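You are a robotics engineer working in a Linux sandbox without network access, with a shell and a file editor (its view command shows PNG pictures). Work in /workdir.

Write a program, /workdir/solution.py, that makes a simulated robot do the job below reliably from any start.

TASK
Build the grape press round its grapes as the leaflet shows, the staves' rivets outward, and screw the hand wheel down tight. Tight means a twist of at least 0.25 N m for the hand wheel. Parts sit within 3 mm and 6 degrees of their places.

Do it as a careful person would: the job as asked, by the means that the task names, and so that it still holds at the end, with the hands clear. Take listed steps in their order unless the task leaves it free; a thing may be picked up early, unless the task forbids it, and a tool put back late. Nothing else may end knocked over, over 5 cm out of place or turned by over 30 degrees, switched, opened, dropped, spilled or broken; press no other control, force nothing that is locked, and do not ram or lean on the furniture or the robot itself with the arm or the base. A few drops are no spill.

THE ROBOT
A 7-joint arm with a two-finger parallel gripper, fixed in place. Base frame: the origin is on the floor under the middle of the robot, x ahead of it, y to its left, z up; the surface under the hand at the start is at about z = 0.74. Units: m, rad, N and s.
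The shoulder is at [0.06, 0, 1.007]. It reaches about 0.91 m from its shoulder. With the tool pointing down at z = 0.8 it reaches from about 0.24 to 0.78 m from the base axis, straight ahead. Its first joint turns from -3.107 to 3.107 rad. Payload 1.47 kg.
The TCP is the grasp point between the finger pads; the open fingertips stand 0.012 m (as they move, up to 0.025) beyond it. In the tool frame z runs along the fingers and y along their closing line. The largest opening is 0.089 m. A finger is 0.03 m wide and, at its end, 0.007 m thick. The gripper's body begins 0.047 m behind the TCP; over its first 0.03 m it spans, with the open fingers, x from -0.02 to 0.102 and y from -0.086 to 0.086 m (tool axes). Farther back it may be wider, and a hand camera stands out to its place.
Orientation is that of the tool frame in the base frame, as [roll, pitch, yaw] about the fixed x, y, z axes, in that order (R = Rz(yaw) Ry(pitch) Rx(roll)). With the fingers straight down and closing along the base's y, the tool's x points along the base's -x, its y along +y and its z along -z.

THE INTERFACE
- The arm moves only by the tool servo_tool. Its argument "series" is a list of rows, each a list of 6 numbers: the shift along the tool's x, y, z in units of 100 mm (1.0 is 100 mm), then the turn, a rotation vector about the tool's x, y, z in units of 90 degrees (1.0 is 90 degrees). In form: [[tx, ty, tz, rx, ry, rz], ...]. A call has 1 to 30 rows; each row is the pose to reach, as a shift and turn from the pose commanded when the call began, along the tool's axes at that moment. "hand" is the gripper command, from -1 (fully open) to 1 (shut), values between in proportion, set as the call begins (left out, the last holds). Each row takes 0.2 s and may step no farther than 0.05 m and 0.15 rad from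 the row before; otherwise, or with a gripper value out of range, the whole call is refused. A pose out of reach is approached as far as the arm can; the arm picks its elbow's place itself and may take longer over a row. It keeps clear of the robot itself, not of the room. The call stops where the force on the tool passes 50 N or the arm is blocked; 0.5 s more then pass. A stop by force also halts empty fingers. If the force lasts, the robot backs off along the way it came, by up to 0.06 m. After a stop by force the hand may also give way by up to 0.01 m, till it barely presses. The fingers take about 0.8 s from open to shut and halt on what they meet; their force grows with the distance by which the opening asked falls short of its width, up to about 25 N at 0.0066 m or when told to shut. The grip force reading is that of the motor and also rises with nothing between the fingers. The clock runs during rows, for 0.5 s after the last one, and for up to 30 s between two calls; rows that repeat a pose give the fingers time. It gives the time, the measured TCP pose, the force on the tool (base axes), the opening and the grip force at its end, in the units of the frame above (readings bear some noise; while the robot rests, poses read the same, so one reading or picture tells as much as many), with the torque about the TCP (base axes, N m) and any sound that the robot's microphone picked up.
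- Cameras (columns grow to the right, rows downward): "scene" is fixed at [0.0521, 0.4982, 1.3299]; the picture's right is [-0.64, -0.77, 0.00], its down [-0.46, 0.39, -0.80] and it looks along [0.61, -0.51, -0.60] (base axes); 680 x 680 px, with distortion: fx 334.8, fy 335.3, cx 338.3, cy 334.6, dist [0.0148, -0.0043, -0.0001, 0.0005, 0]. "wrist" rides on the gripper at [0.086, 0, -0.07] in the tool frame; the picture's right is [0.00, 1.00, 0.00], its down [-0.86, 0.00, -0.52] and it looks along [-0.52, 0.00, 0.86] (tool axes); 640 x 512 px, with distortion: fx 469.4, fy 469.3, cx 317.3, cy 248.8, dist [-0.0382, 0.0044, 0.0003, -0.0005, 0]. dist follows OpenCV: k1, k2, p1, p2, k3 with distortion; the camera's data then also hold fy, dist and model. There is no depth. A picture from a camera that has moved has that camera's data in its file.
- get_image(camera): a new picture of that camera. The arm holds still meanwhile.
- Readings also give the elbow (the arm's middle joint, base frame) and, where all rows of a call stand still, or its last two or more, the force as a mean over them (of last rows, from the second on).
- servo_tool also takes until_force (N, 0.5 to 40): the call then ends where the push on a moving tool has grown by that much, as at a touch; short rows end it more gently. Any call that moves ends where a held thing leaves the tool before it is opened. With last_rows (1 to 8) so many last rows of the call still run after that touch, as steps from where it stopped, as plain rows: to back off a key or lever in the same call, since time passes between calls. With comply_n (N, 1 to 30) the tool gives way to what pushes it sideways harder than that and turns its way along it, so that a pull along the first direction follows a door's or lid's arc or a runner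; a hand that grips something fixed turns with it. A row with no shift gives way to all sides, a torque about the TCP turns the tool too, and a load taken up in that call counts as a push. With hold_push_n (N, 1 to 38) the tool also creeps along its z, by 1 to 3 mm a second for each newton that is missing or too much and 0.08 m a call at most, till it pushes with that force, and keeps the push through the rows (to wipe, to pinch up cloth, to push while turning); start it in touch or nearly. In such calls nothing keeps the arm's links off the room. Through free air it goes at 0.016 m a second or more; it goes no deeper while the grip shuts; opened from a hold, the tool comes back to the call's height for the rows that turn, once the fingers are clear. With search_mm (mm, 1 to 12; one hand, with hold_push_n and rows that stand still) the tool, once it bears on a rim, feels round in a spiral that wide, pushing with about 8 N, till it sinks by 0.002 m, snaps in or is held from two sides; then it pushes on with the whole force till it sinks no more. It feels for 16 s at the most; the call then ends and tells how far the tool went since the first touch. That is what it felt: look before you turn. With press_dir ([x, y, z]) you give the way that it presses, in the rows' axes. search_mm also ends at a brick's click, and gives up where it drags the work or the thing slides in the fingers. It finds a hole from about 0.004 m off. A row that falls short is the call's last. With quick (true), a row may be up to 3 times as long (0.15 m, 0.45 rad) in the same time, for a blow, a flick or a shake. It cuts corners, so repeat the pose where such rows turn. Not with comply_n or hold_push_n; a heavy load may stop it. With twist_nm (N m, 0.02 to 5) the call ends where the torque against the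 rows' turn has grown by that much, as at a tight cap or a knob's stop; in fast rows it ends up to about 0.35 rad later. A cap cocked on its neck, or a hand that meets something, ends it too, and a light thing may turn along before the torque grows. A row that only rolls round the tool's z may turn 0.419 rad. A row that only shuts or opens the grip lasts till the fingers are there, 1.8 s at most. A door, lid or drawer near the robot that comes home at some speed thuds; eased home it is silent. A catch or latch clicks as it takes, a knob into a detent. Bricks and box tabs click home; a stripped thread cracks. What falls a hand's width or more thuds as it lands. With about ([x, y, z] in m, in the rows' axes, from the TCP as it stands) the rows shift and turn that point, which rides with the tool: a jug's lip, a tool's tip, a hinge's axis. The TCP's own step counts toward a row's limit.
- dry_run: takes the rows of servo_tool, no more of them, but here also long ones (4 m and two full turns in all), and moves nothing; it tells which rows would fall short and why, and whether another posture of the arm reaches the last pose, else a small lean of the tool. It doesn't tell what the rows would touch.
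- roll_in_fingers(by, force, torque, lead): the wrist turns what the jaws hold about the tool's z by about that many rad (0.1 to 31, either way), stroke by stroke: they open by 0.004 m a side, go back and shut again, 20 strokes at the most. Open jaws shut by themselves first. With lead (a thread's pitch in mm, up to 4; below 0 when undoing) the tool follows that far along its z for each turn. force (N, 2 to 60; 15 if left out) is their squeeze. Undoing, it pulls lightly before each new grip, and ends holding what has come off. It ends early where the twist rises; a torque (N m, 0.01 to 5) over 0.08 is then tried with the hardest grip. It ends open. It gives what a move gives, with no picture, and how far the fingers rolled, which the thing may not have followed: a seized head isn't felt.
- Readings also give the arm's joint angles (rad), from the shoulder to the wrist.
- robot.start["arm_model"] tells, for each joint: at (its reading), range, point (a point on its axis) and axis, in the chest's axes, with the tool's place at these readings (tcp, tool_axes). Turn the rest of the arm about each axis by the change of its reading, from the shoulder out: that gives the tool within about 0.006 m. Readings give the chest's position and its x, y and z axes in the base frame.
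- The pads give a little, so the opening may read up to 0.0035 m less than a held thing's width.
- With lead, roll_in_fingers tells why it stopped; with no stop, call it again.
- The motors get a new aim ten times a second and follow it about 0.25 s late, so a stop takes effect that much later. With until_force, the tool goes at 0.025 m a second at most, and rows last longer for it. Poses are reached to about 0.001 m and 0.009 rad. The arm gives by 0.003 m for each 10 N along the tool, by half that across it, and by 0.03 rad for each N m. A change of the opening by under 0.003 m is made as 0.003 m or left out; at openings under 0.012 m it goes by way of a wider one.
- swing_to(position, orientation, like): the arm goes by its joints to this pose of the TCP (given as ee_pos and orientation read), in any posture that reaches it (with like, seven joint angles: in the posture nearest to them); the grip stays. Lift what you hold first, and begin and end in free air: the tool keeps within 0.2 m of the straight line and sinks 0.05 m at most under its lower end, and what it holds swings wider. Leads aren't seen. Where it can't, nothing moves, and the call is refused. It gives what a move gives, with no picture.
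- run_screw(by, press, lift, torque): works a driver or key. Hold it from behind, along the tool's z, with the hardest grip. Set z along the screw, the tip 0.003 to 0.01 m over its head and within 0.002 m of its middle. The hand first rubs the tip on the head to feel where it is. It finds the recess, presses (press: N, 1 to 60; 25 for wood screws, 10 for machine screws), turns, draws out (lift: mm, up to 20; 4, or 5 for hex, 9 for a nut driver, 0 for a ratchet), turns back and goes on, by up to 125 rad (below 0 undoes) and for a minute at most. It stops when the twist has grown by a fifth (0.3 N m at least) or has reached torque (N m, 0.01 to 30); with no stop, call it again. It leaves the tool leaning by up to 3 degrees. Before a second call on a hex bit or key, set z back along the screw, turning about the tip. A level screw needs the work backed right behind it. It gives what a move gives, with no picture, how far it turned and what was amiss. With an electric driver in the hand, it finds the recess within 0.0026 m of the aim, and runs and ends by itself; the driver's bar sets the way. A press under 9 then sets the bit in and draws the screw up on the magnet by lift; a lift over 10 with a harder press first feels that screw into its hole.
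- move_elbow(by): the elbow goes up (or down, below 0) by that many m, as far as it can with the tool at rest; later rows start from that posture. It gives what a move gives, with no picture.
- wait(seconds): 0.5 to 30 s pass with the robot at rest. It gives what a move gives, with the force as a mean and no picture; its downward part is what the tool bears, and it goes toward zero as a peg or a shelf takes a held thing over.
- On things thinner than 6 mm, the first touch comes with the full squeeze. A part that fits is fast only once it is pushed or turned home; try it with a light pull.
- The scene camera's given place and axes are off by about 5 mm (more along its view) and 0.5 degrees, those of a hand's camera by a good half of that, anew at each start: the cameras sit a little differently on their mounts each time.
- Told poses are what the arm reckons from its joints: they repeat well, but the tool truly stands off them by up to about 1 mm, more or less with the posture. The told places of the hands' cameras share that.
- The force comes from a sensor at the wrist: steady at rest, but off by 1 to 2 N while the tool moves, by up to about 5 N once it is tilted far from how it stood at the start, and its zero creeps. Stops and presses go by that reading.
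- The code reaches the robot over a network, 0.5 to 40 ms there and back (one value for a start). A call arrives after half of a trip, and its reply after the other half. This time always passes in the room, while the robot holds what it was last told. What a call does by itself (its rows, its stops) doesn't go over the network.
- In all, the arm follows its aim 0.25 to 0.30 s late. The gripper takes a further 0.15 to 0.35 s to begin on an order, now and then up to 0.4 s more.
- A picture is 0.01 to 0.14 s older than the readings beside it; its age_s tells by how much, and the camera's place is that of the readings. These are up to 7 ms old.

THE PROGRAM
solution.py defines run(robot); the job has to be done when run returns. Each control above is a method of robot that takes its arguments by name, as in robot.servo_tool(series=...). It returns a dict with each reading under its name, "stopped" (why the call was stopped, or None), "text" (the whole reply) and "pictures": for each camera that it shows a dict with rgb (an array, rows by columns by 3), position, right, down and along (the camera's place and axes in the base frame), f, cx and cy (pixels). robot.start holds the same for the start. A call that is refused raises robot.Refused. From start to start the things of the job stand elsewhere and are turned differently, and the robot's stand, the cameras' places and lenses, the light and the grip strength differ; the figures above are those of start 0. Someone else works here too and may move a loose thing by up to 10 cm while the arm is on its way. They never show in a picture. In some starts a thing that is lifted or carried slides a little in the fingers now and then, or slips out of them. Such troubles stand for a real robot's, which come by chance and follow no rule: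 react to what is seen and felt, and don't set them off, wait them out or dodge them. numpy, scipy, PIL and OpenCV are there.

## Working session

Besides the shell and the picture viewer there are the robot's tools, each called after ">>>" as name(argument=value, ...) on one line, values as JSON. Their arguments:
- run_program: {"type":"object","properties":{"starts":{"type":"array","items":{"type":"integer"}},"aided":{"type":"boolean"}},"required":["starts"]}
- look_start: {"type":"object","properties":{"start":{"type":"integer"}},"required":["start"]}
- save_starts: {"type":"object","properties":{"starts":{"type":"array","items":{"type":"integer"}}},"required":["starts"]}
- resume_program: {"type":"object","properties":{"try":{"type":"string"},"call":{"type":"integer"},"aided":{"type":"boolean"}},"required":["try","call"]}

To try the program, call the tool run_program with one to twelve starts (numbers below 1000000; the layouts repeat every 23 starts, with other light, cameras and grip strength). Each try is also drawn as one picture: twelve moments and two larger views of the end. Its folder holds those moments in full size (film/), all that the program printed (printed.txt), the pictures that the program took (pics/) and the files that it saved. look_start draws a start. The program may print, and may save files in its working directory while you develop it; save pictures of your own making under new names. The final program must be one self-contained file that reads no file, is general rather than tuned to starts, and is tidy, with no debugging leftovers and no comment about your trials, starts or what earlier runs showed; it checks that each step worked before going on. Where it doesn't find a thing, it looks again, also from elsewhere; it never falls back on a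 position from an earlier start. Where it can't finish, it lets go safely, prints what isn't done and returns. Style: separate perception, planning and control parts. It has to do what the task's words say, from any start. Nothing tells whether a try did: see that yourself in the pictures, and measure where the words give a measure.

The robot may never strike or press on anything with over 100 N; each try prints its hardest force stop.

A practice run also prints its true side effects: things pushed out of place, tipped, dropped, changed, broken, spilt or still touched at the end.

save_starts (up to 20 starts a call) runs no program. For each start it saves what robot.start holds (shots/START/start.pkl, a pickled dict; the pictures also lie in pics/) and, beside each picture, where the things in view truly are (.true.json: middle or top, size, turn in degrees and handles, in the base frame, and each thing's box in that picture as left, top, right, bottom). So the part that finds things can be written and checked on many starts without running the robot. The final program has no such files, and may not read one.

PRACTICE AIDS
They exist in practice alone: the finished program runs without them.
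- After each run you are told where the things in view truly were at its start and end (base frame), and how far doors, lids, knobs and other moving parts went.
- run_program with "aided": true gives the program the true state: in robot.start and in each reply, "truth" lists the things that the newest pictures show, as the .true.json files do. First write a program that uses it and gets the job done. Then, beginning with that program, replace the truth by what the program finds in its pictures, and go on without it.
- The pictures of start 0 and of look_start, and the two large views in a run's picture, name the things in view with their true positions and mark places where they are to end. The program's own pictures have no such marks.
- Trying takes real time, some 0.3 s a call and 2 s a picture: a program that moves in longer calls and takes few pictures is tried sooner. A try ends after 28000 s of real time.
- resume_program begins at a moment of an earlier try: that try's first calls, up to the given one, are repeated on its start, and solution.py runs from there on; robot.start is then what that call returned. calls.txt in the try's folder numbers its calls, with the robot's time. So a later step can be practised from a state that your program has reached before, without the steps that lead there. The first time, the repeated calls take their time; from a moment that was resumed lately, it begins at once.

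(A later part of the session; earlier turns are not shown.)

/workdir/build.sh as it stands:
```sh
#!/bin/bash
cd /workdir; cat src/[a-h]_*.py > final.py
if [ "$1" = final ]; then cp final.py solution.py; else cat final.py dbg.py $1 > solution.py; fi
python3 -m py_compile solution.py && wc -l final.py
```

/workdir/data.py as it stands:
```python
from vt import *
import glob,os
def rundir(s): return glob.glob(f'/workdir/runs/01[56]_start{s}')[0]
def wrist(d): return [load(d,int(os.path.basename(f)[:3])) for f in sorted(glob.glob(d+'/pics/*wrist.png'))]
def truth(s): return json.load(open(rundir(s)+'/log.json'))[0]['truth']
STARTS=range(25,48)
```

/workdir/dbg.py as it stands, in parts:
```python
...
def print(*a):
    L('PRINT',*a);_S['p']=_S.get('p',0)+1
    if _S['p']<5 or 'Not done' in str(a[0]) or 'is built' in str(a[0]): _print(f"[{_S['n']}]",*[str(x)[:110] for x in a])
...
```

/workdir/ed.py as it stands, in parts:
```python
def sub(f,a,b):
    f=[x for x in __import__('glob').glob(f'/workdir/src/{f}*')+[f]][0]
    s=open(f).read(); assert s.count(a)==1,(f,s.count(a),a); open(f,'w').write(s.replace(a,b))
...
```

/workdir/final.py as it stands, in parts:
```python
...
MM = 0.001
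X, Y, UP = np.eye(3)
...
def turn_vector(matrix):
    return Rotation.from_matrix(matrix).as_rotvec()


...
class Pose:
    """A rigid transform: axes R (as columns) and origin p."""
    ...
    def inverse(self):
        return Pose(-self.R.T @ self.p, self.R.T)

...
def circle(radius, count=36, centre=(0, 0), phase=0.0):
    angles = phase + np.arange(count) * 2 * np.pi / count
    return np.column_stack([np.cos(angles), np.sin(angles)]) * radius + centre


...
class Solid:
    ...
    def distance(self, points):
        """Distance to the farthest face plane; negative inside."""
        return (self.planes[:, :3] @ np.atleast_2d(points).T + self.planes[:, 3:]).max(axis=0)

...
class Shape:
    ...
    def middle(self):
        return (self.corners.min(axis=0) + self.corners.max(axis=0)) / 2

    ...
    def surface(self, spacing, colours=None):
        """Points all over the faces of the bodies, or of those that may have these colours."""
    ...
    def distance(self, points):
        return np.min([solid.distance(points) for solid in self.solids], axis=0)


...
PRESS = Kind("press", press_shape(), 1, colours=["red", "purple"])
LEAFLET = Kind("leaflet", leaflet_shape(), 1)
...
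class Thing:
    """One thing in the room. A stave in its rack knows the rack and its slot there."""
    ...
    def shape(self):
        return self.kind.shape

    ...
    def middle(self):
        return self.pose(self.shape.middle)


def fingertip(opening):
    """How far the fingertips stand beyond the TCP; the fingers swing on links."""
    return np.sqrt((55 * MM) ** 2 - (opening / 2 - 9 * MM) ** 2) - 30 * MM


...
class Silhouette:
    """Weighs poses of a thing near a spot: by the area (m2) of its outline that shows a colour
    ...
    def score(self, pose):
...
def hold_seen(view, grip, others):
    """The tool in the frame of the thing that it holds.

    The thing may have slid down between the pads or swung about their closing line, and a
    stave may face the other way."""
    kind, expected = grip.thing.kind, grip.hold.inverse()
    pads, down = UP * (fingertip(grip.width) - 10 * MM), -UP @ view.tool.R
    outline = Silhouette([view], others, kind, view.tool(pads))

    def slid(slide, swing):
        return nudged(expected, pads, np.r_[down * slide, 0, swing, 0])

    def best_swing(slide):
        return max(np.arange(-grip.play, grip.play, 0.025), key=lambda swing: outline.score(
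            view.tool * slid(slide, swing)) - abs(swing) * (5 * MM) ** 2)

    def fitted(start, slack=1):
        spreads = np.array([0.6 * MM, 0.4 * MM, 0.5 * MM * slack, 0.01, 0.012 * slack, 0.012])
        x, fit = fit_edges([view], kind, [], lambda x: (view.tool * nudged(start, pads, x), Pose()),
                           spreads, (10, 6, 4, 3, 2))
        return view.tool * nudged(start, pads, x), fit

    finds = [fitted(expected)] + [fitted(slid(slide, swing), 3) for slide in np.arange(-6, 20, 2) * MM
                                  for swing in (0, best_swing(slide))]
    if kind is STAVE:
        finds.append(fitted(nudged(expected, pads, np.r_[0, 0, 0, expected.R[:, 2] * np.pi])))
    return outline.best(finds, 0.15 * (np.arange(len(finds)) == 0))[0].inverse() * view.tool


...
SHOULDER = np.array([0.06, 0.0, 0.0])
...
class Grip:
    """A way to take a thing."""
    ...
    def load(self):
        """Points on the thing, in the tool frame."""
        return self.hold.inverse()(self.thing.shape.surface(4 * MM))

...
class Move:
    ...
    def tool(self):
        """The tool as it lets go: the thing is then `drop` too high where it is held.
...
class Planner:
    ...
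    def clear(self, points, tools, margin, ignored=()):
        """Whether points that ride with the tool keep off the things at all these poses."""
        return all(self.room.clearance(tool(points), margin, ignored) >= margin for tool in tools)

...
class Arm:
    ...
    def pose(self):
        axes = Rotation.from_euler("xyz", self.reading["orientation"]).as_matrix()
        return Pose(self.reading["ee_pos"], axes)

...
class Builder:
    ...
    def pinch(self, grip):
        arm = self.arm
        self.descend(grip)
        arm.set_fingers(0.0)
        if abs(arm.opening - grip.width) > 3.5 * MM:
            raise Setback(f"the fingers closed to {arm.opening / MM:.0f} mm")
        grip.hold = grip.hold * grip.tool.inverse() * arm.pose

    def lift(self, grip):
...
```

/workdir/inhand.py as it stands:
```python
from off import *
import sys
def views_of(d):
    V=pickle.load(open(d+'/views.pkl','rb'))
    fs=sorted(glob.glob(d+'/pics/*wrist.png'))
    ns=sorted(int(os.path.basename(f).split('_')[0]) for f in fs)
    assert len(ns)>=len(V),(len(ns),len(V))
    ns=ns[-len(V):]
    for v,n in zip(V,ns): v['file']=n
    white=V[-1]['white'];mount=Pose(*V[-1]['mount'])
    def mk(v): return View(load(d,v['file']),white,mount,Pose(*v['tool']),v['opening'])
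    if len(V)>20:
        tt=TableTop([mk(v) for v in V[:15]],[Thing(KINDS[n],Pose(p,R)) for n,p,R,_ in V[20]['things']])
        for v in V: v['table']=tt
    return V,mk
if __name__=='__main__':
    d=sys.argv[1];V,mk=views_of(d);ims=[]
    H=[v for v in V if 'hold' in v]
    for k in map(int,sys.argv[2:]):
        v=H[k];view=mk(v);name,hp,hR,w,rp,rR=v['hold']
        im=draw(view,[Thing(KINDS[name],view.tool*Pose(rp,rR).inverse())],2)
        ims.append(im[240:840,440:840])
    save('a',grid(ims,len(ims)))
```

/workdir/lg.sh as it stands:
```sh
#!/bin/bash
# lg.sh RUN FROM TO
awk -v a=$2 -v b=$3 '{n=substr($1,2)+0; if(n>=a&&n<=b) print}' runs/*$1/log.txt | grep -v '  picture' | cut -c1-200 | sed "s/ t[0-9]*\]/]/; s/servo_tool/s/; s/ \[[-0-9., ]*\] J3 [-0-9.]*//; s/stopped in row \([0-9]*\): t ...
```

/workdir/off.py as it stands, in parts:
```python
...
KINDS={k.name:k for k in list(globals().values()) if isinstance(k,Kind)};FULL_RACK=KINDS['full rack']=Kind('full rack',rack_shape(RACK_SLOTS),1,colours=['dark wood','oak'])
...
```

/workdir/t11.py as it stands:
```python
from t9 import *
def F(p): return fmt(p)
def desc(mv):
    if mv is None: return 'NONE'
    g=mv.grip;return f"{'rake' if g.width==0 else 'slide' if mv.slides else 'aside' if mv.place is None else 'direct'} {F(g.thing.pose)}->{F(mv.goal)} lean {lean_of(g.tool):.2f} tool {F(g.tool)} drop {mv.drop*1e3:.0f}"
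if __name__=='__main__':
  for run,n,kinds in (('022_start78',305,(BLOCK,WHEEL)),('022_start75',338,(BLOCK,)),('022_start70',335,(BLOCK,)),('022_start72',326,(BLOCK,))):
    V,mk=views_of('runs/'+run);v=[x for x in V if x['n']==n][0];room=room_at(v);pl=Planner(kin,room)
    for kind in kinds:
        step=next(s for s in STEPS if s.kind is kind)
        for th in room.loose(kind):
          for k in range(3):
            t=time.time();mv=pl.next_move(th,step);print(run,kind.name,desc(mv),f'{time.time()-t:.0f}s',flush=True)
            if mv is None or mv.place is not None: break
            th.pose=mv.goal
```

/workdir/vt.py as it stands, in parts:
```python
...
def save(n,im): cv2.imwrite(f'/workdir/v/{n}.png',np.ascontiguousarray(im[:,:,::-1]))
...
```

```bash
cd /workdir && ./lg.sh 040_start260 104 123 | cut -c1-190
```

```text
[104] s 16 {uf5.0} (661.6,124.7,121.4,0.1,t0.1) w27.9 F [0.0,-0.6,0.0] 
[105] s 3 {h1.0} (661.6,124.7,121.4,0.1,t0.2) w8.7 F [0.1,-0.5,0.2] 
[106] s 5 {uf15.0} (661.8,124.9,144.0,0.0,t0.1) w8.7 F [0.0,-0.5,-0.3] 
[107] s 9 {} (661.8,124.9,285.7,0.0,t0.1) w8.7 F [0.2,-0.6,-0.2] 
[108] s 13 {} (493.0,33.1,285.1,59.7,t0.6) w8.7 F [0.1,-0.5,-0.3] 
[109] hold_seen stave d[0.5,0.8,16.8]r[-0.5,-6.5,0.3]
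[110] s 3 {} (490.6,28.5,282.0,60.2,t6.8) w8.7 F [0.0,-0.5,-0.4] 
[111] s 29 {uf5.0} (490.8,28.4,166.0,60.2,t6.7) w8.7 F [-0.1,-0.8,0.9] touch28
[111] lower left 4.1
[112] s 3 {h0.66} (490.8,28.5,166.0,60.2,t6.6) w14.8 F [0.0,-0.5,-0.1] 
[113] s 1 {uf5.0} (491.2,28.8,162.2,60.2,t6.3) w14.8 F [0.0,-0.8,-0.2] 
[114] s 3 {h0.66} (491.1,28.7,162.1,60.2,t6.3) w14.8 F [0.0,-0.7,0.0] 
[115] s 3 {} (491.1,28.4,251.8,60.2,t6.3) w14.8 F [0.0,-0.7,-0.2] 
[116] colour_seen stave 0.06
[117] s 7 {h-1.0} (485.0,86.5,251.4,96.1,t0.3) w88.7 F [0.2,-0.6,-0.1] 
[119] s 21 {h-1.0} (493.4,-6.4,251.6,-64.3,t0.0) w88.7 F [0.0,-0.7,0.1] 
[120] s 4 {h-1.0} (492.6,-19.9,251.9,-87.1,t0.0) w88.7 F [0.2,-0.6,-0.2] 
[121] colour_seen stave 0.01
[122] s 4 {} (493.1,-19.9,346.7,-87.1,t0.0) w88.7 F [0.1,-0.7,-0.2] 
[123] s 17 {h-1.0} (463.5,31.5,346.5,4.5,t28.3) w88.7 F [-0.1,-0.2,-0.3] 
```

```bash
cd /workdir && cat ih2.py | head -40; python3 ih2.py 040_start260:109 2>&1 | tail; python3 - <<'E'
import pickle
V=pickle.load(open('/workdir/runs/040_start260/views.pkl','rb'))
for v in V:
    if v['n'] in (109,116):
        print(v['n'],v['tool'][0],[ (t['centre'],t.get('yaw'),t.get('tilt')) for t in v['truth'] if t['name']=='oak stave' and (t['centre'][2]>0.84 or t['centre'][2]<0.8)])
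E
```

```text
from inhand import *
# ih2.py RUN n1 n2 ... : in-hand pictures (by call number), fitted hold drawn
ims=[]
for a in sys.argv[1:]:
    r,n=a.split(':');d=glob.glob(f'runs/*{r}')[0];V,mk=views_of(d)
    v=min(V,key=lambda v:abs(v['n']-int(n)));view=mk(v);name,hp,hR,w,rp,rR=v['hold']
    for p,R in((hp,hR),(rp,rR)):
        im=draw(view,[Thing(KINDS[name],view.tool*Pose(p,R).inverse())],2)
        ims.append(im[240:1000,440:840])
save('a',grid(ims,len(ims)))
109 [0.493  0.0331 1.0251] [([0.49, 0.033, 0.971], 150.0, 1)]
116 [0.4911 0.0284 0.9918] [([0.401, 0.048, 0.747], 6.0, 90)]
```

View /workdir/v/a.png

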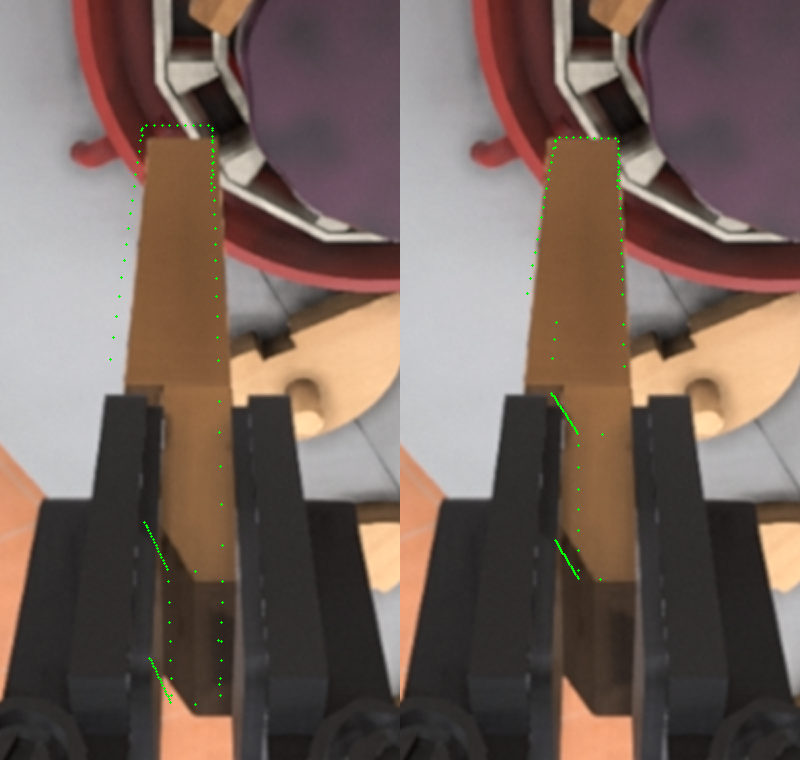

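```bash
cd /workdir && ./lg.sh 040_start260 96 105 | cut -c1-190; grep calibrate runs/040_start260/log.txt; python3 - <<'E'
import pickle,glob,numpy as np
for d in sorted(glob.glob('/workdir/runs/040_*')):
    V=pickle.load(open(d+'/views.pkl','rb'));o=[]
    for v in V:
        if 'hold' in v and v['hold'][0]=='stave':
            n,hp,hR,w,rp,rR=v['hold']
            c=np.array([-2.25e-3,0,0.095])
            e=hR.T@(c-hp); f=rR.T@(c-rp)
            o.append(f'{e[1]*1e3:.1f}/{f[1]*1e3:.1f}')
    print(d[-3:],' '.join(o))
E
```

```text
[96] s 21 {uf5.0} (550.0,-67.8,145.0,0.2,t0.2) w8.7 F [-0.4,-0.5,0.7] touch21
[96] lower left 0.8
[97] s 3 {h0.66} (550.0,-67.8,145.0,0.2,t0.2) w14.8 F [0.1,-0.5,0.0] 
[98] s 3 {} (550.3,-68.4,235.2,0.2,t0.3) w14.8 F [-0.1,-0.7,0.0] 
[99] next_move stave from (660.3,127.2,12.0,90.0,t0.0) lean 0.00 roll 0.2 open 28 esc [0 0 0] to (490.3,33.4,36.0,150.0,t0.0) drop 0 
[100] s 7 {h0.38} (660.2,125.3,235.4,0.1,t0.1) w27.9 F [0.0,-0.6,0.1] 
[101] s 2 {} (660.0,124.7,192.0,0.1,t0.2) w27.9 F [0.0,-0.7,-0.1] 
[102] near rack 0.70 d[-2.4,0.0,0.0]r[0.0,0.0,0.0]
[102] refine rack (632.1,177.5,0.0,90.3,t0.0) fit 0.49 d[3.1,0.2,0.0]r[-0.0,-0.0,0.3]
[102] next_move stave from (661.3,127.6,12.0,90.3,t0.0) lean 0.00 roll 0.2 open 28 esc [0 0 0] to (490.3,33.4,36.0,150.0,t0.0) drop 0 
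[103] s 2 {h0.38} (661.9,125.2,191.5,0.1,t0.1) w27.9 F [0.1,-0.7,0.0] 
[104] s 16 {uf5.0} (661.6,124.7,121.4,0.1,t0.1) w27.9 F [0.0,-0.6,0.0] 
[105] s 3 {h1.0} (661.6,124.7,121.4,0.1,t0.2) w8.7 F [0.1,-0.5,0.2] 
[37 t72] calibrate (550.1,-1.1,0.0,0.0,t0.0) [ 0.5 -3.1  3.8] [ 2.8 -0.9 -5.2] 0.91 0.4s
259 0.3/0.0 0.3/0.0 -0.2/-0.3 -0.1/0.1 0.2/0.2 -0.6/-0.3 -0.5/-0.6 -0.0/-0.2 -0.2/-0.4 0.0/-0.5 -0.1/-0.2 -0.3/-0.6
260 0.2/0.7 0.1/1.0 -0.3/0.3 0.2/0.8 -0.6/0.2 0.6/0.8 0.5/0.7 -0.6/-0.2 0.1/0.9 -0.4/0.3 -0.2/0.1 0.2/0.8 -0.0/0.0 0.3/1.0
261 0.2/0.3 0.4/0.7 0.8/0.8 -0.3/0.6 -0.4/0.1 0.7/0.3 -0.2/-0.2 0.4/0.1 -0.2/0.3 -0.0/-0.2 0.8/0.1 0.0/0.2
262 -0.5/-0.8 -0.5/-0.5 -0.1/-1.1 -0.1/-0.4 0.4/-0.0 0.1/-0.3 -0.5/-0.5 -0.3/-0.7 -0.2/-0.0 0.2/-0.6 -0.2/-0.3 0.0/0.3
263 0.3/0.5 -0.2/0.4 -0.4/-0.1 -0.4/0.3 0.5/0.7 0.3/0.0 0.1/0.4 -0.6/-0.2 0.2/0.3 0.2/-0.1 0.2/-0.1 -0.4/-0.1
264 0.2/0.5 0.0/0.3 0.1/0.4 0.1/0.2 -0.1/0.4 0.8/0.7 -0.1/0.5 -0.4/0.2 0.5/0.2 -0.2/0.1 -0.1/0.8 -1.0/-0.2
265 -0.2/-0.0 -0.2/0.4 -0.1/0.0 0.3/0.5 0.3/-0.0 0.1/0.6 0.3/0.5 -0.3/0.2 -0.4/0.4 0.1/-0.1 -0.2/-0.1 -0.3/-0.2
266 0.1/-0.0 -0.2/0.2 0.1/0.5 0.6/0.4 -0.0/-0.1 0.1/-0.0 -0.1/-0.5 -0.2/0.5 0.5/-0.3 -0.2/0.0 0.2/0.3 -0.1/-0.9
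267 0.3/-0.1 0.1/-0.3 -0.7/-0.4 -0.3/-0.4 -0.0/-0.3 -0.3/-0.9 0.2/0.4 -0.1/-0.3 0.1/-0.0 -0.6/0.1 -0.1/-0.7 0.4/0.1
268 0.5/0.4 0.4/0.5 0.3/0.1 0.0/0.7 0.1/-0.2 -0.0/-0.3 0.2/-0.1 -0.0/-0.2 0.2/-0.0 0.3/-0.4 0.0/0.3 -0.1/-0.6
269 0.3/1.0 0.1/0.5 0.7/0.6 -0.4/-0.2 -0.2/0.3 -0.0/0.5 0.3/0.8 0.3/0.9 0.1/0.3 -0.2/-0.1 -0.2/0.2 0.2/0.6 0.5/1.0
270 -0.3/-0.3 -0.2/0.2 0.0/-0.4 -0.0/0.1 0.3/-0.1 -0.3/0.2 0.4/0.3 -0.1/-0.7 -0.4/-0.8 -0.6/-0.5 -0.2/0.3 -0.1/-0.4
```

```bash
cd /workdir && cat inhand.py; cat off.py | head -60; cat > t40.py <<'E'
# stored hold_seen results vs truth
import pickle,glob,sys,numpy as np
from inhand import *
TN={'stave':'oak stave','hoop':'press hoop','half plate':'half plate','dark block':'dark block'}
cases=[];n=0
for d in sorted(glob.glob('runs/0[34]*')):
    try: V=pickle.load(open(d+'/views.pkl','rb'))
    except Exception: continue
    for v in V:
        if 'hold' not in v or not v['truth'] or v['hold'][0] not in TN: continue
        name,hp,hR,w,rp,rR=v['hold'];k=KINDS[name];tool=Pose(*v['tool'])
        est=(tool*Pose(rp,rR).inverse())(k.shape.middle);nom=(tool*Pose(hp,hR).inverse())(k.shape.middle)
        T=[np.array(t['centre']) for t in v['truth'] if t['name']==TN[name] and np.linalg.norm(t['centre']-nom)<0.045]
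        if not T: continue
        t=min(T,key=lambda t:np.linalg.norm(t-nom));e=np.linalg.norm(est-t)*1e3;en=np.linalg.norm(nom-t)*1e3;n+=1
        cases.append((d,v['n'],name,e,en))
        if e>3.5: print(d[5:],v['n'],name,f'err {e:.1f} nominal {en:.1f}')
print(n,sum(c[4]>3 for c in cases));pickle.dump(cases,open('v/holdcases.pkl','wb'))
E
OMP_NUM_THREADS=1 timeout 500 python3 t40.py | tail -50
```

```text
from off import *
import sys
def views_of(d):
    V=pickle.load(open(d+'/views.pkl','rb'))
    fs=sorted(glob.glob(d+'/pics/*wrist.png'))
    ns=sorted(int(os.path.basename(f).split('_')[0]) for f in fs)
    assert len(ns)>=len(V),(len(ns),len(V))
    ns=ns[-len(V):]
    for v,n in zip(V,ns): v['file']=n
    white=V[-1]['white'];mount=Pose(*V[-1]['mount'])
    def mk(v): return View(load(d,v['file']),white,mount,Pose(*v['tool']),v['opening'])
    if len(V)>20:
        tt=TableTop([mk(v) for v in V[:15]],[Thing(KINDS[n],Pose(p,R)) for n,p,R,_ in V[20]['things']])
        for v in V: v['table']=tt
    return V,mk
if __name__=='__main__':
    d=sys.argv[1];V,mk=views_of(d);ims=[]
    H=[v for v in V if 'hold' in v]
    for k in map(int,sys.argv[2:]):
        v=H[k];view=mk(v);name,hp,hR,w,rp,rR=v['hold']
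        im=draw(view,[Thing(KINDS[name],view.tool*Pose(rp,rR).inverse())],2)
        ims.append(im[240:840,440:840])
    save('a',grid(ims,len(ims)))
from data import *
import time,pickle
for f in ('a_geometry','b_parts','c_perception','d_kinematics','e_planning'): exec(compile(open(f'/workdir/src/{f}.py').read(),f,'exec'))
def mkview(p,white,mount=Pose(),opening=0.0887):
    told=Pose(p['position'],turn(turn_vector(np.column_stack([p['right'],p['down'],p['along']]))))
    return View(p,white,mount,told*Pose(CAMERA_MOUNT.p,turn(turn_vector(CAMERA_MOUNT.R))).inverse(),opening)
def draw(view,things,zoom=1,mask=False):
    im=np.ascontiguousarray(np.clip(view.rgb*150,0,255).astype(np.uint8))
    if zoom!=1: im=cv2.resize(im,None,fx=zoom,fy=zoom,interpolation=cv2.INTER_CUBIC)
    for t in things:
        if len(t.shape.edges):
            P=t.pose(t.shape.edges[:,0]);P=P[view.shows(P,things)]
        else: P=t.pose(t.shape.corners)
        for u in (view.project(P)+.5)*zoom-.5: cv2.circle(im,tuple(np.clip(u,-9,9999).round().astype(int).tolist()),1 if zoom>1 or not len(t.shape.edges) else 0,(0,255,0),-1)
    return im
def fmt(p): return f'({p.p[0]*1000:.1f},{p.p[1]*1000:.1f},{(p.p[2]-TABLE)*1000:.1f},{np.degrees(p.yaw):.1f})'
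KINDS={k.name:k for k in list(globals().values()) if isinstance(k,Kind)};FULL_RACK=KINDS['full rack']=Kind('full rack',rack_shape(RACK_SLOTS),1,colours=['dark wood','oak'])
def world(s):
    white,mp,mR,K=pickle.load(open(f'/workdir/v/world{s}.pkl','rb'))
    return white,Pose(mp,mR),[Thing(KINDS[n],Pose(p,R)) for n,p,R in K]
031_start150 123 stave err 10.6 nominal 2.9
031_start151 238 hoop err 3.9 nominal 6.0
033_start160 346 stave err 5.1 nominal 2.3
034_start168 126 stave err 3.7 nominal 2.2
036_start178 257 hoop err 6.0 nominal 2.4
037_start190 129 stave err 3.6 nominal 5.0
037_start190 146 stave err 3.5 nominal 1.9
039_start189 299 stave err 9.6 nominal 11.6
039_start191 94 stave err 3.6 nominal 3.6
039_start199 49 stave err 6.9 nominal 6.9
039_start199 123 stave err 4.0 nominal 4.3
039_start199 411 stave err 4.4 nominal 3.5
039_start202 92 stave err 3.9 nominal 3.3
039_start202 200 stave err 4.5 nominal 0.3
039_start202 369 stave err 6.7 nominal 6.7
040_start260 109 stave err 17.0 nominal 1.4
040_start261 147 stave err 3.6 nominal 1.8
040_start262 111 stave err 3.6 nominal 6.1
040_start269 105 stave err 3.6 nominal 3.6
1482 58
```

```bash
cd /workdir && cat > t41.py <<'E'
# re-run hold_seen on cases: t41.py run:n ...   (centred hold)
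import pickle,glob,sys,numpy as np
from inhand import *
TN={'stave':'oak stave','hoop':'press hoop','half plate':'half plate','dark block':'dark block'}
_best=Silhouette.best;LAST={}
def best(self,finds,fav):
    LAST['f']=[(p,f,self.score(p)) for p,f in finds];return _best(self,finds,fav)
Silhouette.best=best
CACHE={}
def case(r,n,centre=True,verbose=False):
    d=glob.glob(f'runs/*{r}')[0]
    if d not in CACHE: CACHE.clear();CACHE[d]=views_of(d)
    V,mk=CACHE[d]
    v=[v for v in V if v['n']==n][0];view=mk(v);name,hp,hR,w,rp,rR=v['hold'];k=KINDS[name]
    hold=Pose(hp,hR)
    if centre:
        ys=[(hold.inverse()(p.pose.p)) for p in k.pinches if abs(p.width-w)<1e-4]
        y=min(ys,key=lambda y:np.linalg.norm((y-UP*fingertip(w))*(1,3,1)))[1]
        if abs(y)<2*MM: hold=hold*Pose(Y*y)
    g=Grip(Thing(k,view.tool*hold.inverse()),w,hold,view.tool)
    nom=g.thing.middle
    others=[Thing(KINDS[a],Pose(p,R)) for a,p,R,_ in v['things']]
    # the held thing is listed at its old place
    T=[np.array(t['centre']) for t in v['truth'] if t['name']==TN[name]]
    t=min(T,key=lambda t:np.linalg.norm(t-nom))
    others=[o for o in others if o.kind is not k or min(np.linalg.norm(o.middle-x) for x in T)<0.01]
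    h=hold_seen(view,g,others);e=np.linalg.norm((view.tool*h.inverse())(k.shape.middle)-t)*1e3
    if verbose:
        F=LAST['f']
        for i,(p,f,s) in enumerate(F):
            if i==0 or f+2*s/max(x[2] for x in F)>max(x[1]+2*x[2]/max(y[2] for y in F) for x in F)-0.1:
                print('   ',i,f'fit {f:.2f} area {s*1e6:.0f} err {np.linalg.norm(p(k.shape.middle)-t)*1e3:.1f}')
    return e
if __name__=='__main__':
    for a in sys.argv[1:]:
        r,n=a.split(':')
        for c in (False,True): print(a,c,f'{case(r,int(n),c,True):.1f}')
E
OMP_NUM_THREADS=1 timeout 500 python3 t41.py 040_start260:109 031_start150:123 033_start160:346 036_start178:257 039_start202:200
```

```text
    0 fit 0.26 area 369 err 0.4
    7 fit 0.40 area 377 err 1.3
    8 fit 0.39 area 378 err 1.4
    9 fit 0.42 area 378 err 2.2
    10 fit 0.42 area 377 err 2.2
    18 fit 0.31 area 386 err 9.9
    20 fit 0.32 area 390 err 12.7
    22 fit 0.34 area 388 err 14.1
    24 fit 0.43 area 381 err 17.0
    26 fit 0.39 area 377 err 17.8
040_start260:109 False 17.0
    0 fit 0.46 area 378 err 0.7
    7 fit 0.50 area 378 err 0.8
    8 fit 0.54 area 379 err 0.9
    9 fit 0.56 area 381 err 1.6
    10 fit 0.54 area 382 err 1.7
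    13 fit 0.42 area 395 err 6.2
    14 fit 0.40 area 394 err 6.5
    20 fit 0.43 area 394 err 12.3
    22 fit 0.41 area 394 err 13.7
    24 fit 0.44 area 386 err 16.4
040_start260:109 True 0.7
    0 fit 0.43 area 666 err 2.6
    7 fit 0.55 area 682 err 1.0
    8 fit 0.55 area 682 err 1.0
    10 fit 0.55 area 685 err 0.8
    18 fit 0.62 area 680 err 10.6
    20 fit 0.60 area 680 err 10.9
    22 fit 0.56 area 678 err 11.2
    24 fit 0.57 area 672 err 12.0
031_start150:123 False 10.6
    0 fit 0.44 area 666 err 2.6
    4 fit 0.52 area 678 err 1.4
    5 fit 0.55 area 681 err 0.9
    6 fit 0.55 area 681 err 0.9
    7 fit 0.54 area 684 err 0.7
    8 fit 0.53 area 683 err 0.7
    10 fit 0.57 area 686 err 0.5
    16 fit 0.48 area 697 err 6.9
    18 fit 0.59 area 683 err 11.2
    20 fit 0.59 area 681 err 11.4
    22 fit 0.56 area 679 err 11.8
    24 fit 0.57 area 675 err 12.3
031_start150:123 True 11.2
    0 fit 0.25 area 527 err 2.4
    10 fit 0.41 area 600 err 3.1
    12 fit 0.39 area 600 err 3.6
    14 fit 0.40 area 594 err 5.7
    16 fit 0.46 area 589 err 6.4
    18 fit 0.45 area 582 err 7.4
033_start160:346 False 6.4
    0 fit 0.29 area 533 err 2.4
    10 fit 0.41 area 603 err 3.1
    14 fit 0.40 area 597 err 5.4
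    16 fit 0.50 area 594 err 6.2
033_start160:346 True 6.2
    0 fit 0.29 area 1124 err 3.6
    2 fit 0.40 area 1135 err 6.0
    3 fit 0.26 area 1170 err 4.7
    5 fit 0.24 area 1176 err 4.1
    7 fit 0.30 area 1172 err 3.6
    10 fit 0.24 area 1174 err 3.7
036_start178:257 False 3.6
    0 fit 0.33 area 1239 err 3.0
    2 fit 0.39 area 1153 err 5.5
    3 fit 0.36 area 1198 err 4.2
    4 fit 0.42 area 1189 err 4.6
    5 fit 0.32 area 1220 err 3.5
    6 fit 0.35 area 1215 err 3.6
    7 fit 0.31 area 1226 err 3.1
    8 fit 0.28 area 1222 err 3.2
    10 fit 0.31 area 1223 err 3.0
036_start178:257 True 3.0
    0 fit 0.49 area 2589 err 1.5
    2 fit 0.74 area 2558 err 4.5
039_start202:200 False 4.5
    0 fit 0.46 area 2588 err 1.5
    2 fit 0.76 area 2558 err 4.5
039_start202:200 True 4.5
```

```bash
cd /workdir && cat > t42.py <<'E'
from t41 import *
cases=pickle.load(open('v/holdcases.pkl','rb'));rng=np.random.default_rng(0);part=int(sys.argv[1])
sel=[c for c in cases if c[3]>2.6 or c[4]>2.6 or rng.random()<0.2]
runs=sorted({c[0] for c in sel})[part::2];out=[]
for d,n,name,e,en in sel:
    if d not in runs: continue
    try: case(d[5:],n,True)
    except Exception as x: print(d,n,x);continue
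    V,mk=CACHE[d];v=[v for v in V if v['n']==n][0];k=KINDS[name];_,hp,hR,w,rp,rR=v['hold'];nom=Pose(*v['tool'])*Pose(hp,hR).inverse()
    t=min([np.array(t['centre']) for t in v['truth'] if t['name']==TN[name]],key=lambda t:np.linalg.norm(t-nom(k.shape.middle)))
    out.append((d,n,name,np.array([(f,s,np.linalg.norm(p(k.shape.middle)-t)*1e3,np.linalg.norm(p(k.shape.middle)-nom(k.shape.middle))*1e3,np.linalg.norm(turn_vector(p.R@nom.R.T))) for p,f,s in LAST['f']]),en))
pickle.dump(out,open(f'v/holdfinds{part}.pkl','wb'));print(len(out))
E
export OMP_NUM_THREADS=1; (timeout 570 python3 t42.py 0 & timeout 570 python3 t42.py 1; wait) 2>&1 | tail
```

```text
191
207
```

```bash
cd /workdir && cat > t43.py <<'E'
import pickle,numpy as np
C=pickle.load(open('v/holdfinds0.pkl','rb'))+pickle.load(open('v/holdfinds1.pkl','rb'))
def pick(F,f0,kd,ks):
    area=max(F[:,1].max(),1e-4);m=(F[:,0]+2*F[:,1]/area)*min(area/0.022**2,1)
    return np.argmax(m+f0*(np.arange(len(F))==0)-kd*F[:,3]-ks*F[:,4])
for f0,kd,ks in [(.15,0,0),(.15,.005,0),(.1,.01,0),(.15,.01,0),(.05,.01,0),(.1,.015,0),(.1,0,.5),(.1,0,1),(.1,.005,.5),(.1,.005,1),(.05,.005,1),(.05,0,2),(0,0,0)]:
    E=np.array([c[3][pick(c[3],f0,kd,ks),2] for c in C]);st=np.array([c[2]=='stave' for c in C])
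    print(f0,kd,ks,'stave >3',(E[st]>3).sum(),'>5',(E[st]>5).sum(),'>8',(E[st]>8).sum(),f'{E[st].mean():.2f}','| other >3',(E[~st]>3).sum(),'>5',(E[~st]>5).sum(),f'{E[~st].mean():.2f}')
print(sorted([round(c[4]) for c in C if c[4]>4]))
for c in C:
    i=pick(c[3],.1,.01,0)
    if c[3][i,2]>4.5: print(c[0][5:],c[1],c[2],c[3][i].round(2),'nominal',round(c[4],1),'best',c[3][c[3][:,2].argmin()].round(2))
E
python3 t43.py
```

```text
0.15 0 0 stave >3 28 >5 8 >8 5 1.78 | other >3 3 >5 0 1.08
0.15 0.005 0 stave >3 21 >5 5 >8 1 1.58 | other >3 3 >5 0 1.08
0.1 0.01 0 stave >3 22 >5 5 >8 1 1.63 | other >3 4 >5 0 1.07
0.15 0.01 0 stave >3 23 >5 5 >8 1 1.59 | other >3 3 >5 0 1.08
0.05 0.01 0 stave >3 21 >5 5 >8 1 1.68 | other >3 5 >5 0 1.07
0.1 0.015 0 stave >3 21 >5 5 >8 1 1.62 | other >3 4 >5 0 1.08
0.1 0 0.5 stave >3 25 >5 5 >8 2 1.67 | other >3 4 >5 0 1.06
0.1 0 1 stave >3 24 >5 5 >8 2 1.67 | other >3 4 >5 0 1.06
0.1 0.005 0.5 stave >3 23 >5 5 >8 1 1.65 | other >3 4 >5 0 1.07
0.1 0.005 1 stave >3 24 >5 5 >8 1 1.66 | other >3 4 >5 0 1.07
0.05 0.005 1 stave >3 23 >5 5 >8 1 1.71 | other >3 5 >5 0 1.07
0.05 0 2 stave >3 24 >5 4 >8 2 1.73 | other >3 5 >5 0 1.06
0 0 0 stave >3 32 >5 8 >8 7 2.01 | other >3 7 >5 0 1.12
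[4, 4, 4, 4, 4, 4, 5, 5, 5, 5, 6, 6, 6, 6, 6, 6, 7, 7, 7, 8, 9, 9, 10, 10, 11, 11, 12, 12, 13, 14, 16]
039_start189 299 stave [0.52 0.   9.4  2.65 0.18] nominal 11.6 best [0.39 0.   9.03 2.9  0.26]
039_start202 369 stave [0.32 0.   6.74 0.07 0.  ] nominal 6.7 best [ 0.12 -0.    0.46  6.82  0.02]
033_start154 249 stave [0.5  0.   6.21 5.06 0.01] nominal 1.5 best [0.3  0.   0.99 1.93 0.01]
033_start160 346 stave [0.5  0.   6.17 7.8  0.08] nominal 2.3 best [0.37 0.   1.46 1.61 0.02]
039_start199 49 stave [ 0.27 -0.    6.89  0.4   0.  ] nominal 6.9 best [ 0.29 -0.    6.7   1.54  0.01]
```

```bash
cd /workdir && cat ed.py; python3 - <<'E'
from ed import *
sub('c_','''    return outline.best(finds, 0.15 * (np.arange(len(finds)) == 0))[0].inverse() * view.tool
''','''    middles = np.array([pose(kind.shape.middle) for pose, _ in finds])
    shifts = np.linalg.norm(middles - (view.tool * expected)(kind.shape.middle), axis=1)
    favours = 0.15 * (np.arange(len(finds)) == 0) - shifts / (200 * MM)
    return outline.best(finds, favours)[0].inverse() * view.tool
''')
sub('h_','''        grip.hold = grip.hold * grip.tool.inverse() * arm.pose
''','''        error = grip.tool.inverse() * arm.pose
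        grip.hold = grip.hold * Pose(error.p * (1, 0, 1), error.R)      # the pads centre the part
''')
E
./build.sh
```

```text
def sub(f,a,b):
    f=[x for x in __import__('glob').glob(f'/workdir/src/{f}*')+[f]][0]
    s=open(f).read(); assert s.count(a)==1,(f,s.count(a),a); open(f,'w').write(s.replace(a,b))
def cut(f,a,b,new=''):
    f=[x for x in __import__('glob').glob(f'/workdir/src/{f}*')+[f]][0]
    s=open(f).read(); i=s.index(a); j=s.index(b,i) if b else len(s); open(f,'w').write(s[:i]+new+s[j:])
2572 final.py
```

```bash
cd /workdir && cat t_plan.py | head -50; cat t15.py | head -40; ls v/world* | wc -l; cat > t44.py <<'E'
from off import *
import matplotlib
E
python3 -c "import matplotlib" 2>&1 | tail -1; cat top.py | head -30
```

```text
from off import *
import sys
exec(compile(open('/workdir/src/e_planning.py').read(),'e_planning','exec'))
from start0model import S0
kin=Kinematics(S0)
def room_of(s):
    white,m,known=world(s);room=Room()
    for k in known:
        if k.kind.name=='full rack':
            r=room.add(RACK,k.pose)
            for sl in RACK_SLOTS: room.add(STAVE,k.pose*sl,rack=r,slot=sl)
        else: room.things.append(k)
    room.press=room.things[0];room.mark_table();return room
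if __name__=='__main__':
  for s in map(int,sys.argv[1:]):
    room=room_of(s);pl=Planner(kin,room);t0=time.time();out=f'{s}:';at=Pose((.5,0,1.1),tool_axes(0))
    for step in STEPS:
        places=list(step.places);out+=' '+step.kind.name[:5]
        while places:
            th=min(room.loose(step.kind),key=lambda t:np.linalg.norm((t.middle-SHOULDER)[:2]));t=time.time()
            mv=pl.next_move(th,step)
            if mv is None: out+=' FAIL';break
            g=mv.grip;tag=''
            if lean_of(g.tool)>0.01: tag+=f'p{lean_of(g.tool):.2f}'
            if g.opening-g.width>0.019: tag+='skew'
            if np.any(g.escape): tag+=f'esc{np.linalg.norm(g.escape)*1e3:.0f}'
            if mv.drop: tag+=f'd{mv.drop*1e3:.0f}'
            if mv.place is None: tag+='ASIDE'
            pts=gripper_points(round(g.opening/MM));h=pl.hover(g.tool,pts,0.06)
            if h is None or pl.route(at,h,pts) is None: tag+='NOROUTE1'
            pts=np.vstack([g.load(),gripper_points(round(g.width/MM))]);h=pl.hover(mv.tool,pts,0.02,[th])
            if h is None or pl.route(g.tool.shifted(g.escape).raised(.04),h,pts,[th]) is None: tag+='NOROUTE2'
            at=h or at;th.pose=mv.goal;th.rack=None
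            if mv.place is not None: places.remove(mv.place);th.place=mv.place
            if time.time()-t>5: tag+=f'({time.time()-t:.0f}s)'
            out+=' '+tag if tag else '.'
    print(out,f'{time.time()-t0:.0f}s',flush=True)
from t11 import *
def chain_(room,th):
    pl=Planner(kin,room);step=next(s for s in STEPS if s.kind is th.kind)
    for k in range(4):
        t=time.time();mv=pl.next_move(th,step);print('  ',desc(mv),mv and (np.round(mv.grip.slant,3)[:2],np.round(mv.grip.escape,3)[:2],round(lean_of(mv.tool),2)),f'{time.time()-t:.0f}s',flush=True)
        if mv is None or mv.place is not None: break
        th.pose=mv.goal
if __name__=='__main__':
  V,mk=views_of('runs/023_start82');v=[x for x in V if x['n']>510][0];room=room_at(v)
  a=np.radians(124);z=heading(a)*-1;R=np.column_stack([UP,np.cross(z,UP),z]);th=(room.loose(STAVE) or [room.add(STAVE,Pose((.606,.161,TABLE+.007),R))])[0]
  print('under tray');chain_(room,th)
  V,mk=views_of('runs/023_start85');v=[x for x in V if x['n']>250][0]
  def rest(kind,R,x,y):
    p=Pose((x,y,0),R);return p.raised(TABLE-p(kind.shape.corners)[:,2].min())
  for kind,rv in ((PLATE,(0,-np.pi+0.72,0)),(PLATE,(0,np.pi,0)),(PLATE,(0,np.pi-.78,0)),(WHEEL,(0,np.pi,0)),(WHEEL,(np.pi/2,0,0))):
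    for yaw in (0,2,4):
      room=room_at(v);th=room.loose(kind)[0];th.pose=rest(kind,turn(UP*yaw)@turn(rv),0.46,0.1)
      print(kind.name,rv,yaw);chain_(room,th)
23
ModuleNotFoundError: No module named 'matplotlib'
from t15 import *
def topview(room,extra=(),centre=None,scale=1400,size=620):
    im=np.full((size,size,3),235,np.uint8);c=room.press.middle if centre is None else centre
    def px(P): return np.column_stack([size/2-(P[:,1]-c[1])*scale,size/2-(P[:,0]-c[0])*scale])
    def dr(shape,pose,col,w=1):
        for s in shape.solids: cv2.polylines(im,[cv2.convexHull(px(pose(s.corners)).astype(np.int32))],True,col,w)
    for t in room.things: dr(t.shape,t.pose,(90,90,90))
    for k,(shape,pose) in enumerate(extra): dr(shape,pose,[(255,0,0),(0,160,0),(0,0,255),(200,0,200),(0,170,170),(200,140,0)][k%6],2 if k==0 else 1)
    for r in (.66,.72): cv2.circle(im,tuple(px(SHOULDER[None])[0].astype(int).tolist()),int(r*scale),(180,180,255),1)
    return im
```

```bash
cd /workdir && cat t11.py | head -30; cat > t44.py <<'E'
from t15 import *
# all 23 layouts: where the parts lie, and their least gaps
W={}
for d in sorted(glob.glob('runs/0[34]*')):
    s=int(d.split('start')[1])
    if s%23 in W: continue
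    try: V=pickle.load(open(d+'/views.pkl','rb'))
    except Exception: continue
    v=[v for v in V if len(v['things'])>=24]
    if v: W[s%23]=[(n,p,R) for n,p,R,_ in v[0]['things']]
pickle.dump(W,open('v/layouts.pkl','wb'));print(sorted(W))
im=np.full((700,900,3),240,np.uint8)
def px(P): return np.column_stack([450-P[:,1]*700,760-P[:,0]*700]).astype(np.int32)
col={'hoop':(255,0,0),'half plate':(220,160,0),'dark block':(90,40,0),'cross block':(0,160,0),'washer':(0,0,255),'hand wheel':(200,0,200)}
for l,T in sorted(W.items()):
    th=[Thing(KINDS[n],Pose(p,R)) for n,p,R in T];o=[]
    for t in th:
        if t.kind.name in col:
            cv2.circle(im,tuple(px(t.middle[None])[0].tolist()),4,col[t.kind.name],-1)
            P=t.pose(t.shape.surface(4*MM));g=min((u.shape.distance(u.pose.inverse()(P)).min(),u.kind.name) for u in th if u is not t)
            o.append(f'{t.kind.name[:2]}{np.linalg.norm((t.middle-SHOULDER)[:2])*100:.0f}/{g[0]*1e3:.0f}{g[1][0]}')
        if t.kind is LEAFLET: cv2.polylines(im,[cv2.convexHull(px(t.pose(t.shape.solids[0].corners)))],True,(170,170,170),1)
        if t.kind is PRESS: cv2.circle(im,tuple(px(t.pose.p[None])[0].tolist()),75,(255,170,170),1)
    print(l,' '.join(o))
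save('a',im)
E
OMP_NUM_THREADS=1 timeout 500 python3 t44.py
```

```text
from t9 import *
def F(p): return fmt(p)
def desc(mv):
    if mv is None: return 'NONE'
    g=mv.grip;return f"{'rake' if g.width==0 else 'slide' if mv.slides else 'aside' if mv.place is None else 'direct'} {F(g.thing.pose)}->{F(mv.goal)} lean {lean_of(g.tool):.2f} tool {F(g.tool)} drop {mv.drop*1e3:.0f}"
if __name__=='__main__':
  for run,n,kinds in (('022_start78',305,(BLOCK,WHEEL)),('022_start75',338,(BLOCK,)),('022_start70',335,(BLOCK,)),('022_start72',326,(BLOCK,))):
    V,mk=views_of('runs/'+run);v=[x for x in V if x['n']==n][0];room=room_at(v);pl=Planner(kin,room)
    for kind in kinds:
        step=next(s for s in STEPS if s.kind is kind)
        for th in room.loose(kind):
          for k in range(3):
            t=time.time();mv=pl.next_move(th,step);print(run,kind.name,desc(mv),f'{time.time()-t:.0f}s',flush=True)
            if mv is None or mv.place is not None: break
            th.pose=mv.goal
[0, 1, 2, 3, 4, 5, 6, 7, 8, 9, 10, 11, 12, 13, 14, 15, 16, 17, 18, 19, 20, 21, 22]
0 ho41/6p ha32/51p ha44/44r da65/21c da44/50c cr54/18d wa62/55r ha83/99r
1 ho48/56r ha39/36p ha45/50d da65/65c da55/35r cr60/47d wa73/121h ha83/49l
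2 ho47/36r ha31/37p ha37/29d da46/87d da41/25h cr76/53l wa30/51h ha64/73h
3 ho35/97w ha31/18p ha48/43d da64/88h da41/39h cr72/52r wa53/56r ha71/52l
4 ho52/46r ha30/54h ha29/30p da66/124c da35/98h cr53/49l wa68/56h ha74/59l
5 ho51/45r ha40/17p ha62/24d da52/32h da51/52h cr83/69l wa69/43h ha61/43w
6 ho48/51r ha26/52r ha50/70c da52/26r da69/39l cr37/61h wa59/58h ha66/59h
7 ho45/48r ha41/12p ha43/48h da70/76c da55/37h cr53/71d wa71/134h ha69/38r
8 ho43/11p ha47/37h ha45/26d da66/94c da35/21h cr49/77h wa70/83h ha63/84w
9 ho50/21r ha58/37d ha39/33d da51/44h da80/33l cr70/46h wa70/109h ha86/34l
10 ho47/49p ha35/26p ha36/24h da60/28r da56/38d cr59/62d wa58/97h ha67/89h
11 ho54/26r ha39/42c ha82/90r da37/13p da67/118r cr40/31h wa77/20l ha76/68r
12 ho37/26p ha46/68d ha35/15p da56/32c da65/57d cr62/45d wa58/83r ha65/124w
13 ho48/58r ha35/4p ha45/56d da57/52d da70/49d cr66/95d wa65/38h ha69/38w
14 ho42/76w ha34/5p ha36/59d da42/62h da56/68c cr67/65d wa56/58h ha77/74l
15 ho40/71r ha26/15p ha35/43r da63/92c da55/23r cr49/81r wa67/57h ha67/57w
16 ho41/53p ha41/28p ha53/47c da73/21l da68/46c cr65/19r wa52/68h ha69/107r
17 ho79/86r ha42/44p ha49/62r da37/41p da75/45r cr70/142h wa47/87h ha65/94h
18 ho35/39h ha31/48h ha45/37d da57/20d da66/28d cr65/31d wa67/85r ha47/39h
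19 ho44/73p ha35/53p ha50/26d da53/24h da65/40c cr67/29r wa62/56h ha72/56w
20 ho49/42r ha40/15p ha60/128d da52/38d da66/29c cr71/32l wa70/44h ha75/44w
21 ho51/65r ha46/37h ha42/23p da68/52c da79/55l cr79/72d wa67/37p ha73/102h
22 ho43/45r ha32/57p ha55/17r da71/58d da61/52d cr69/43r wa75/69r ha76/91w
```

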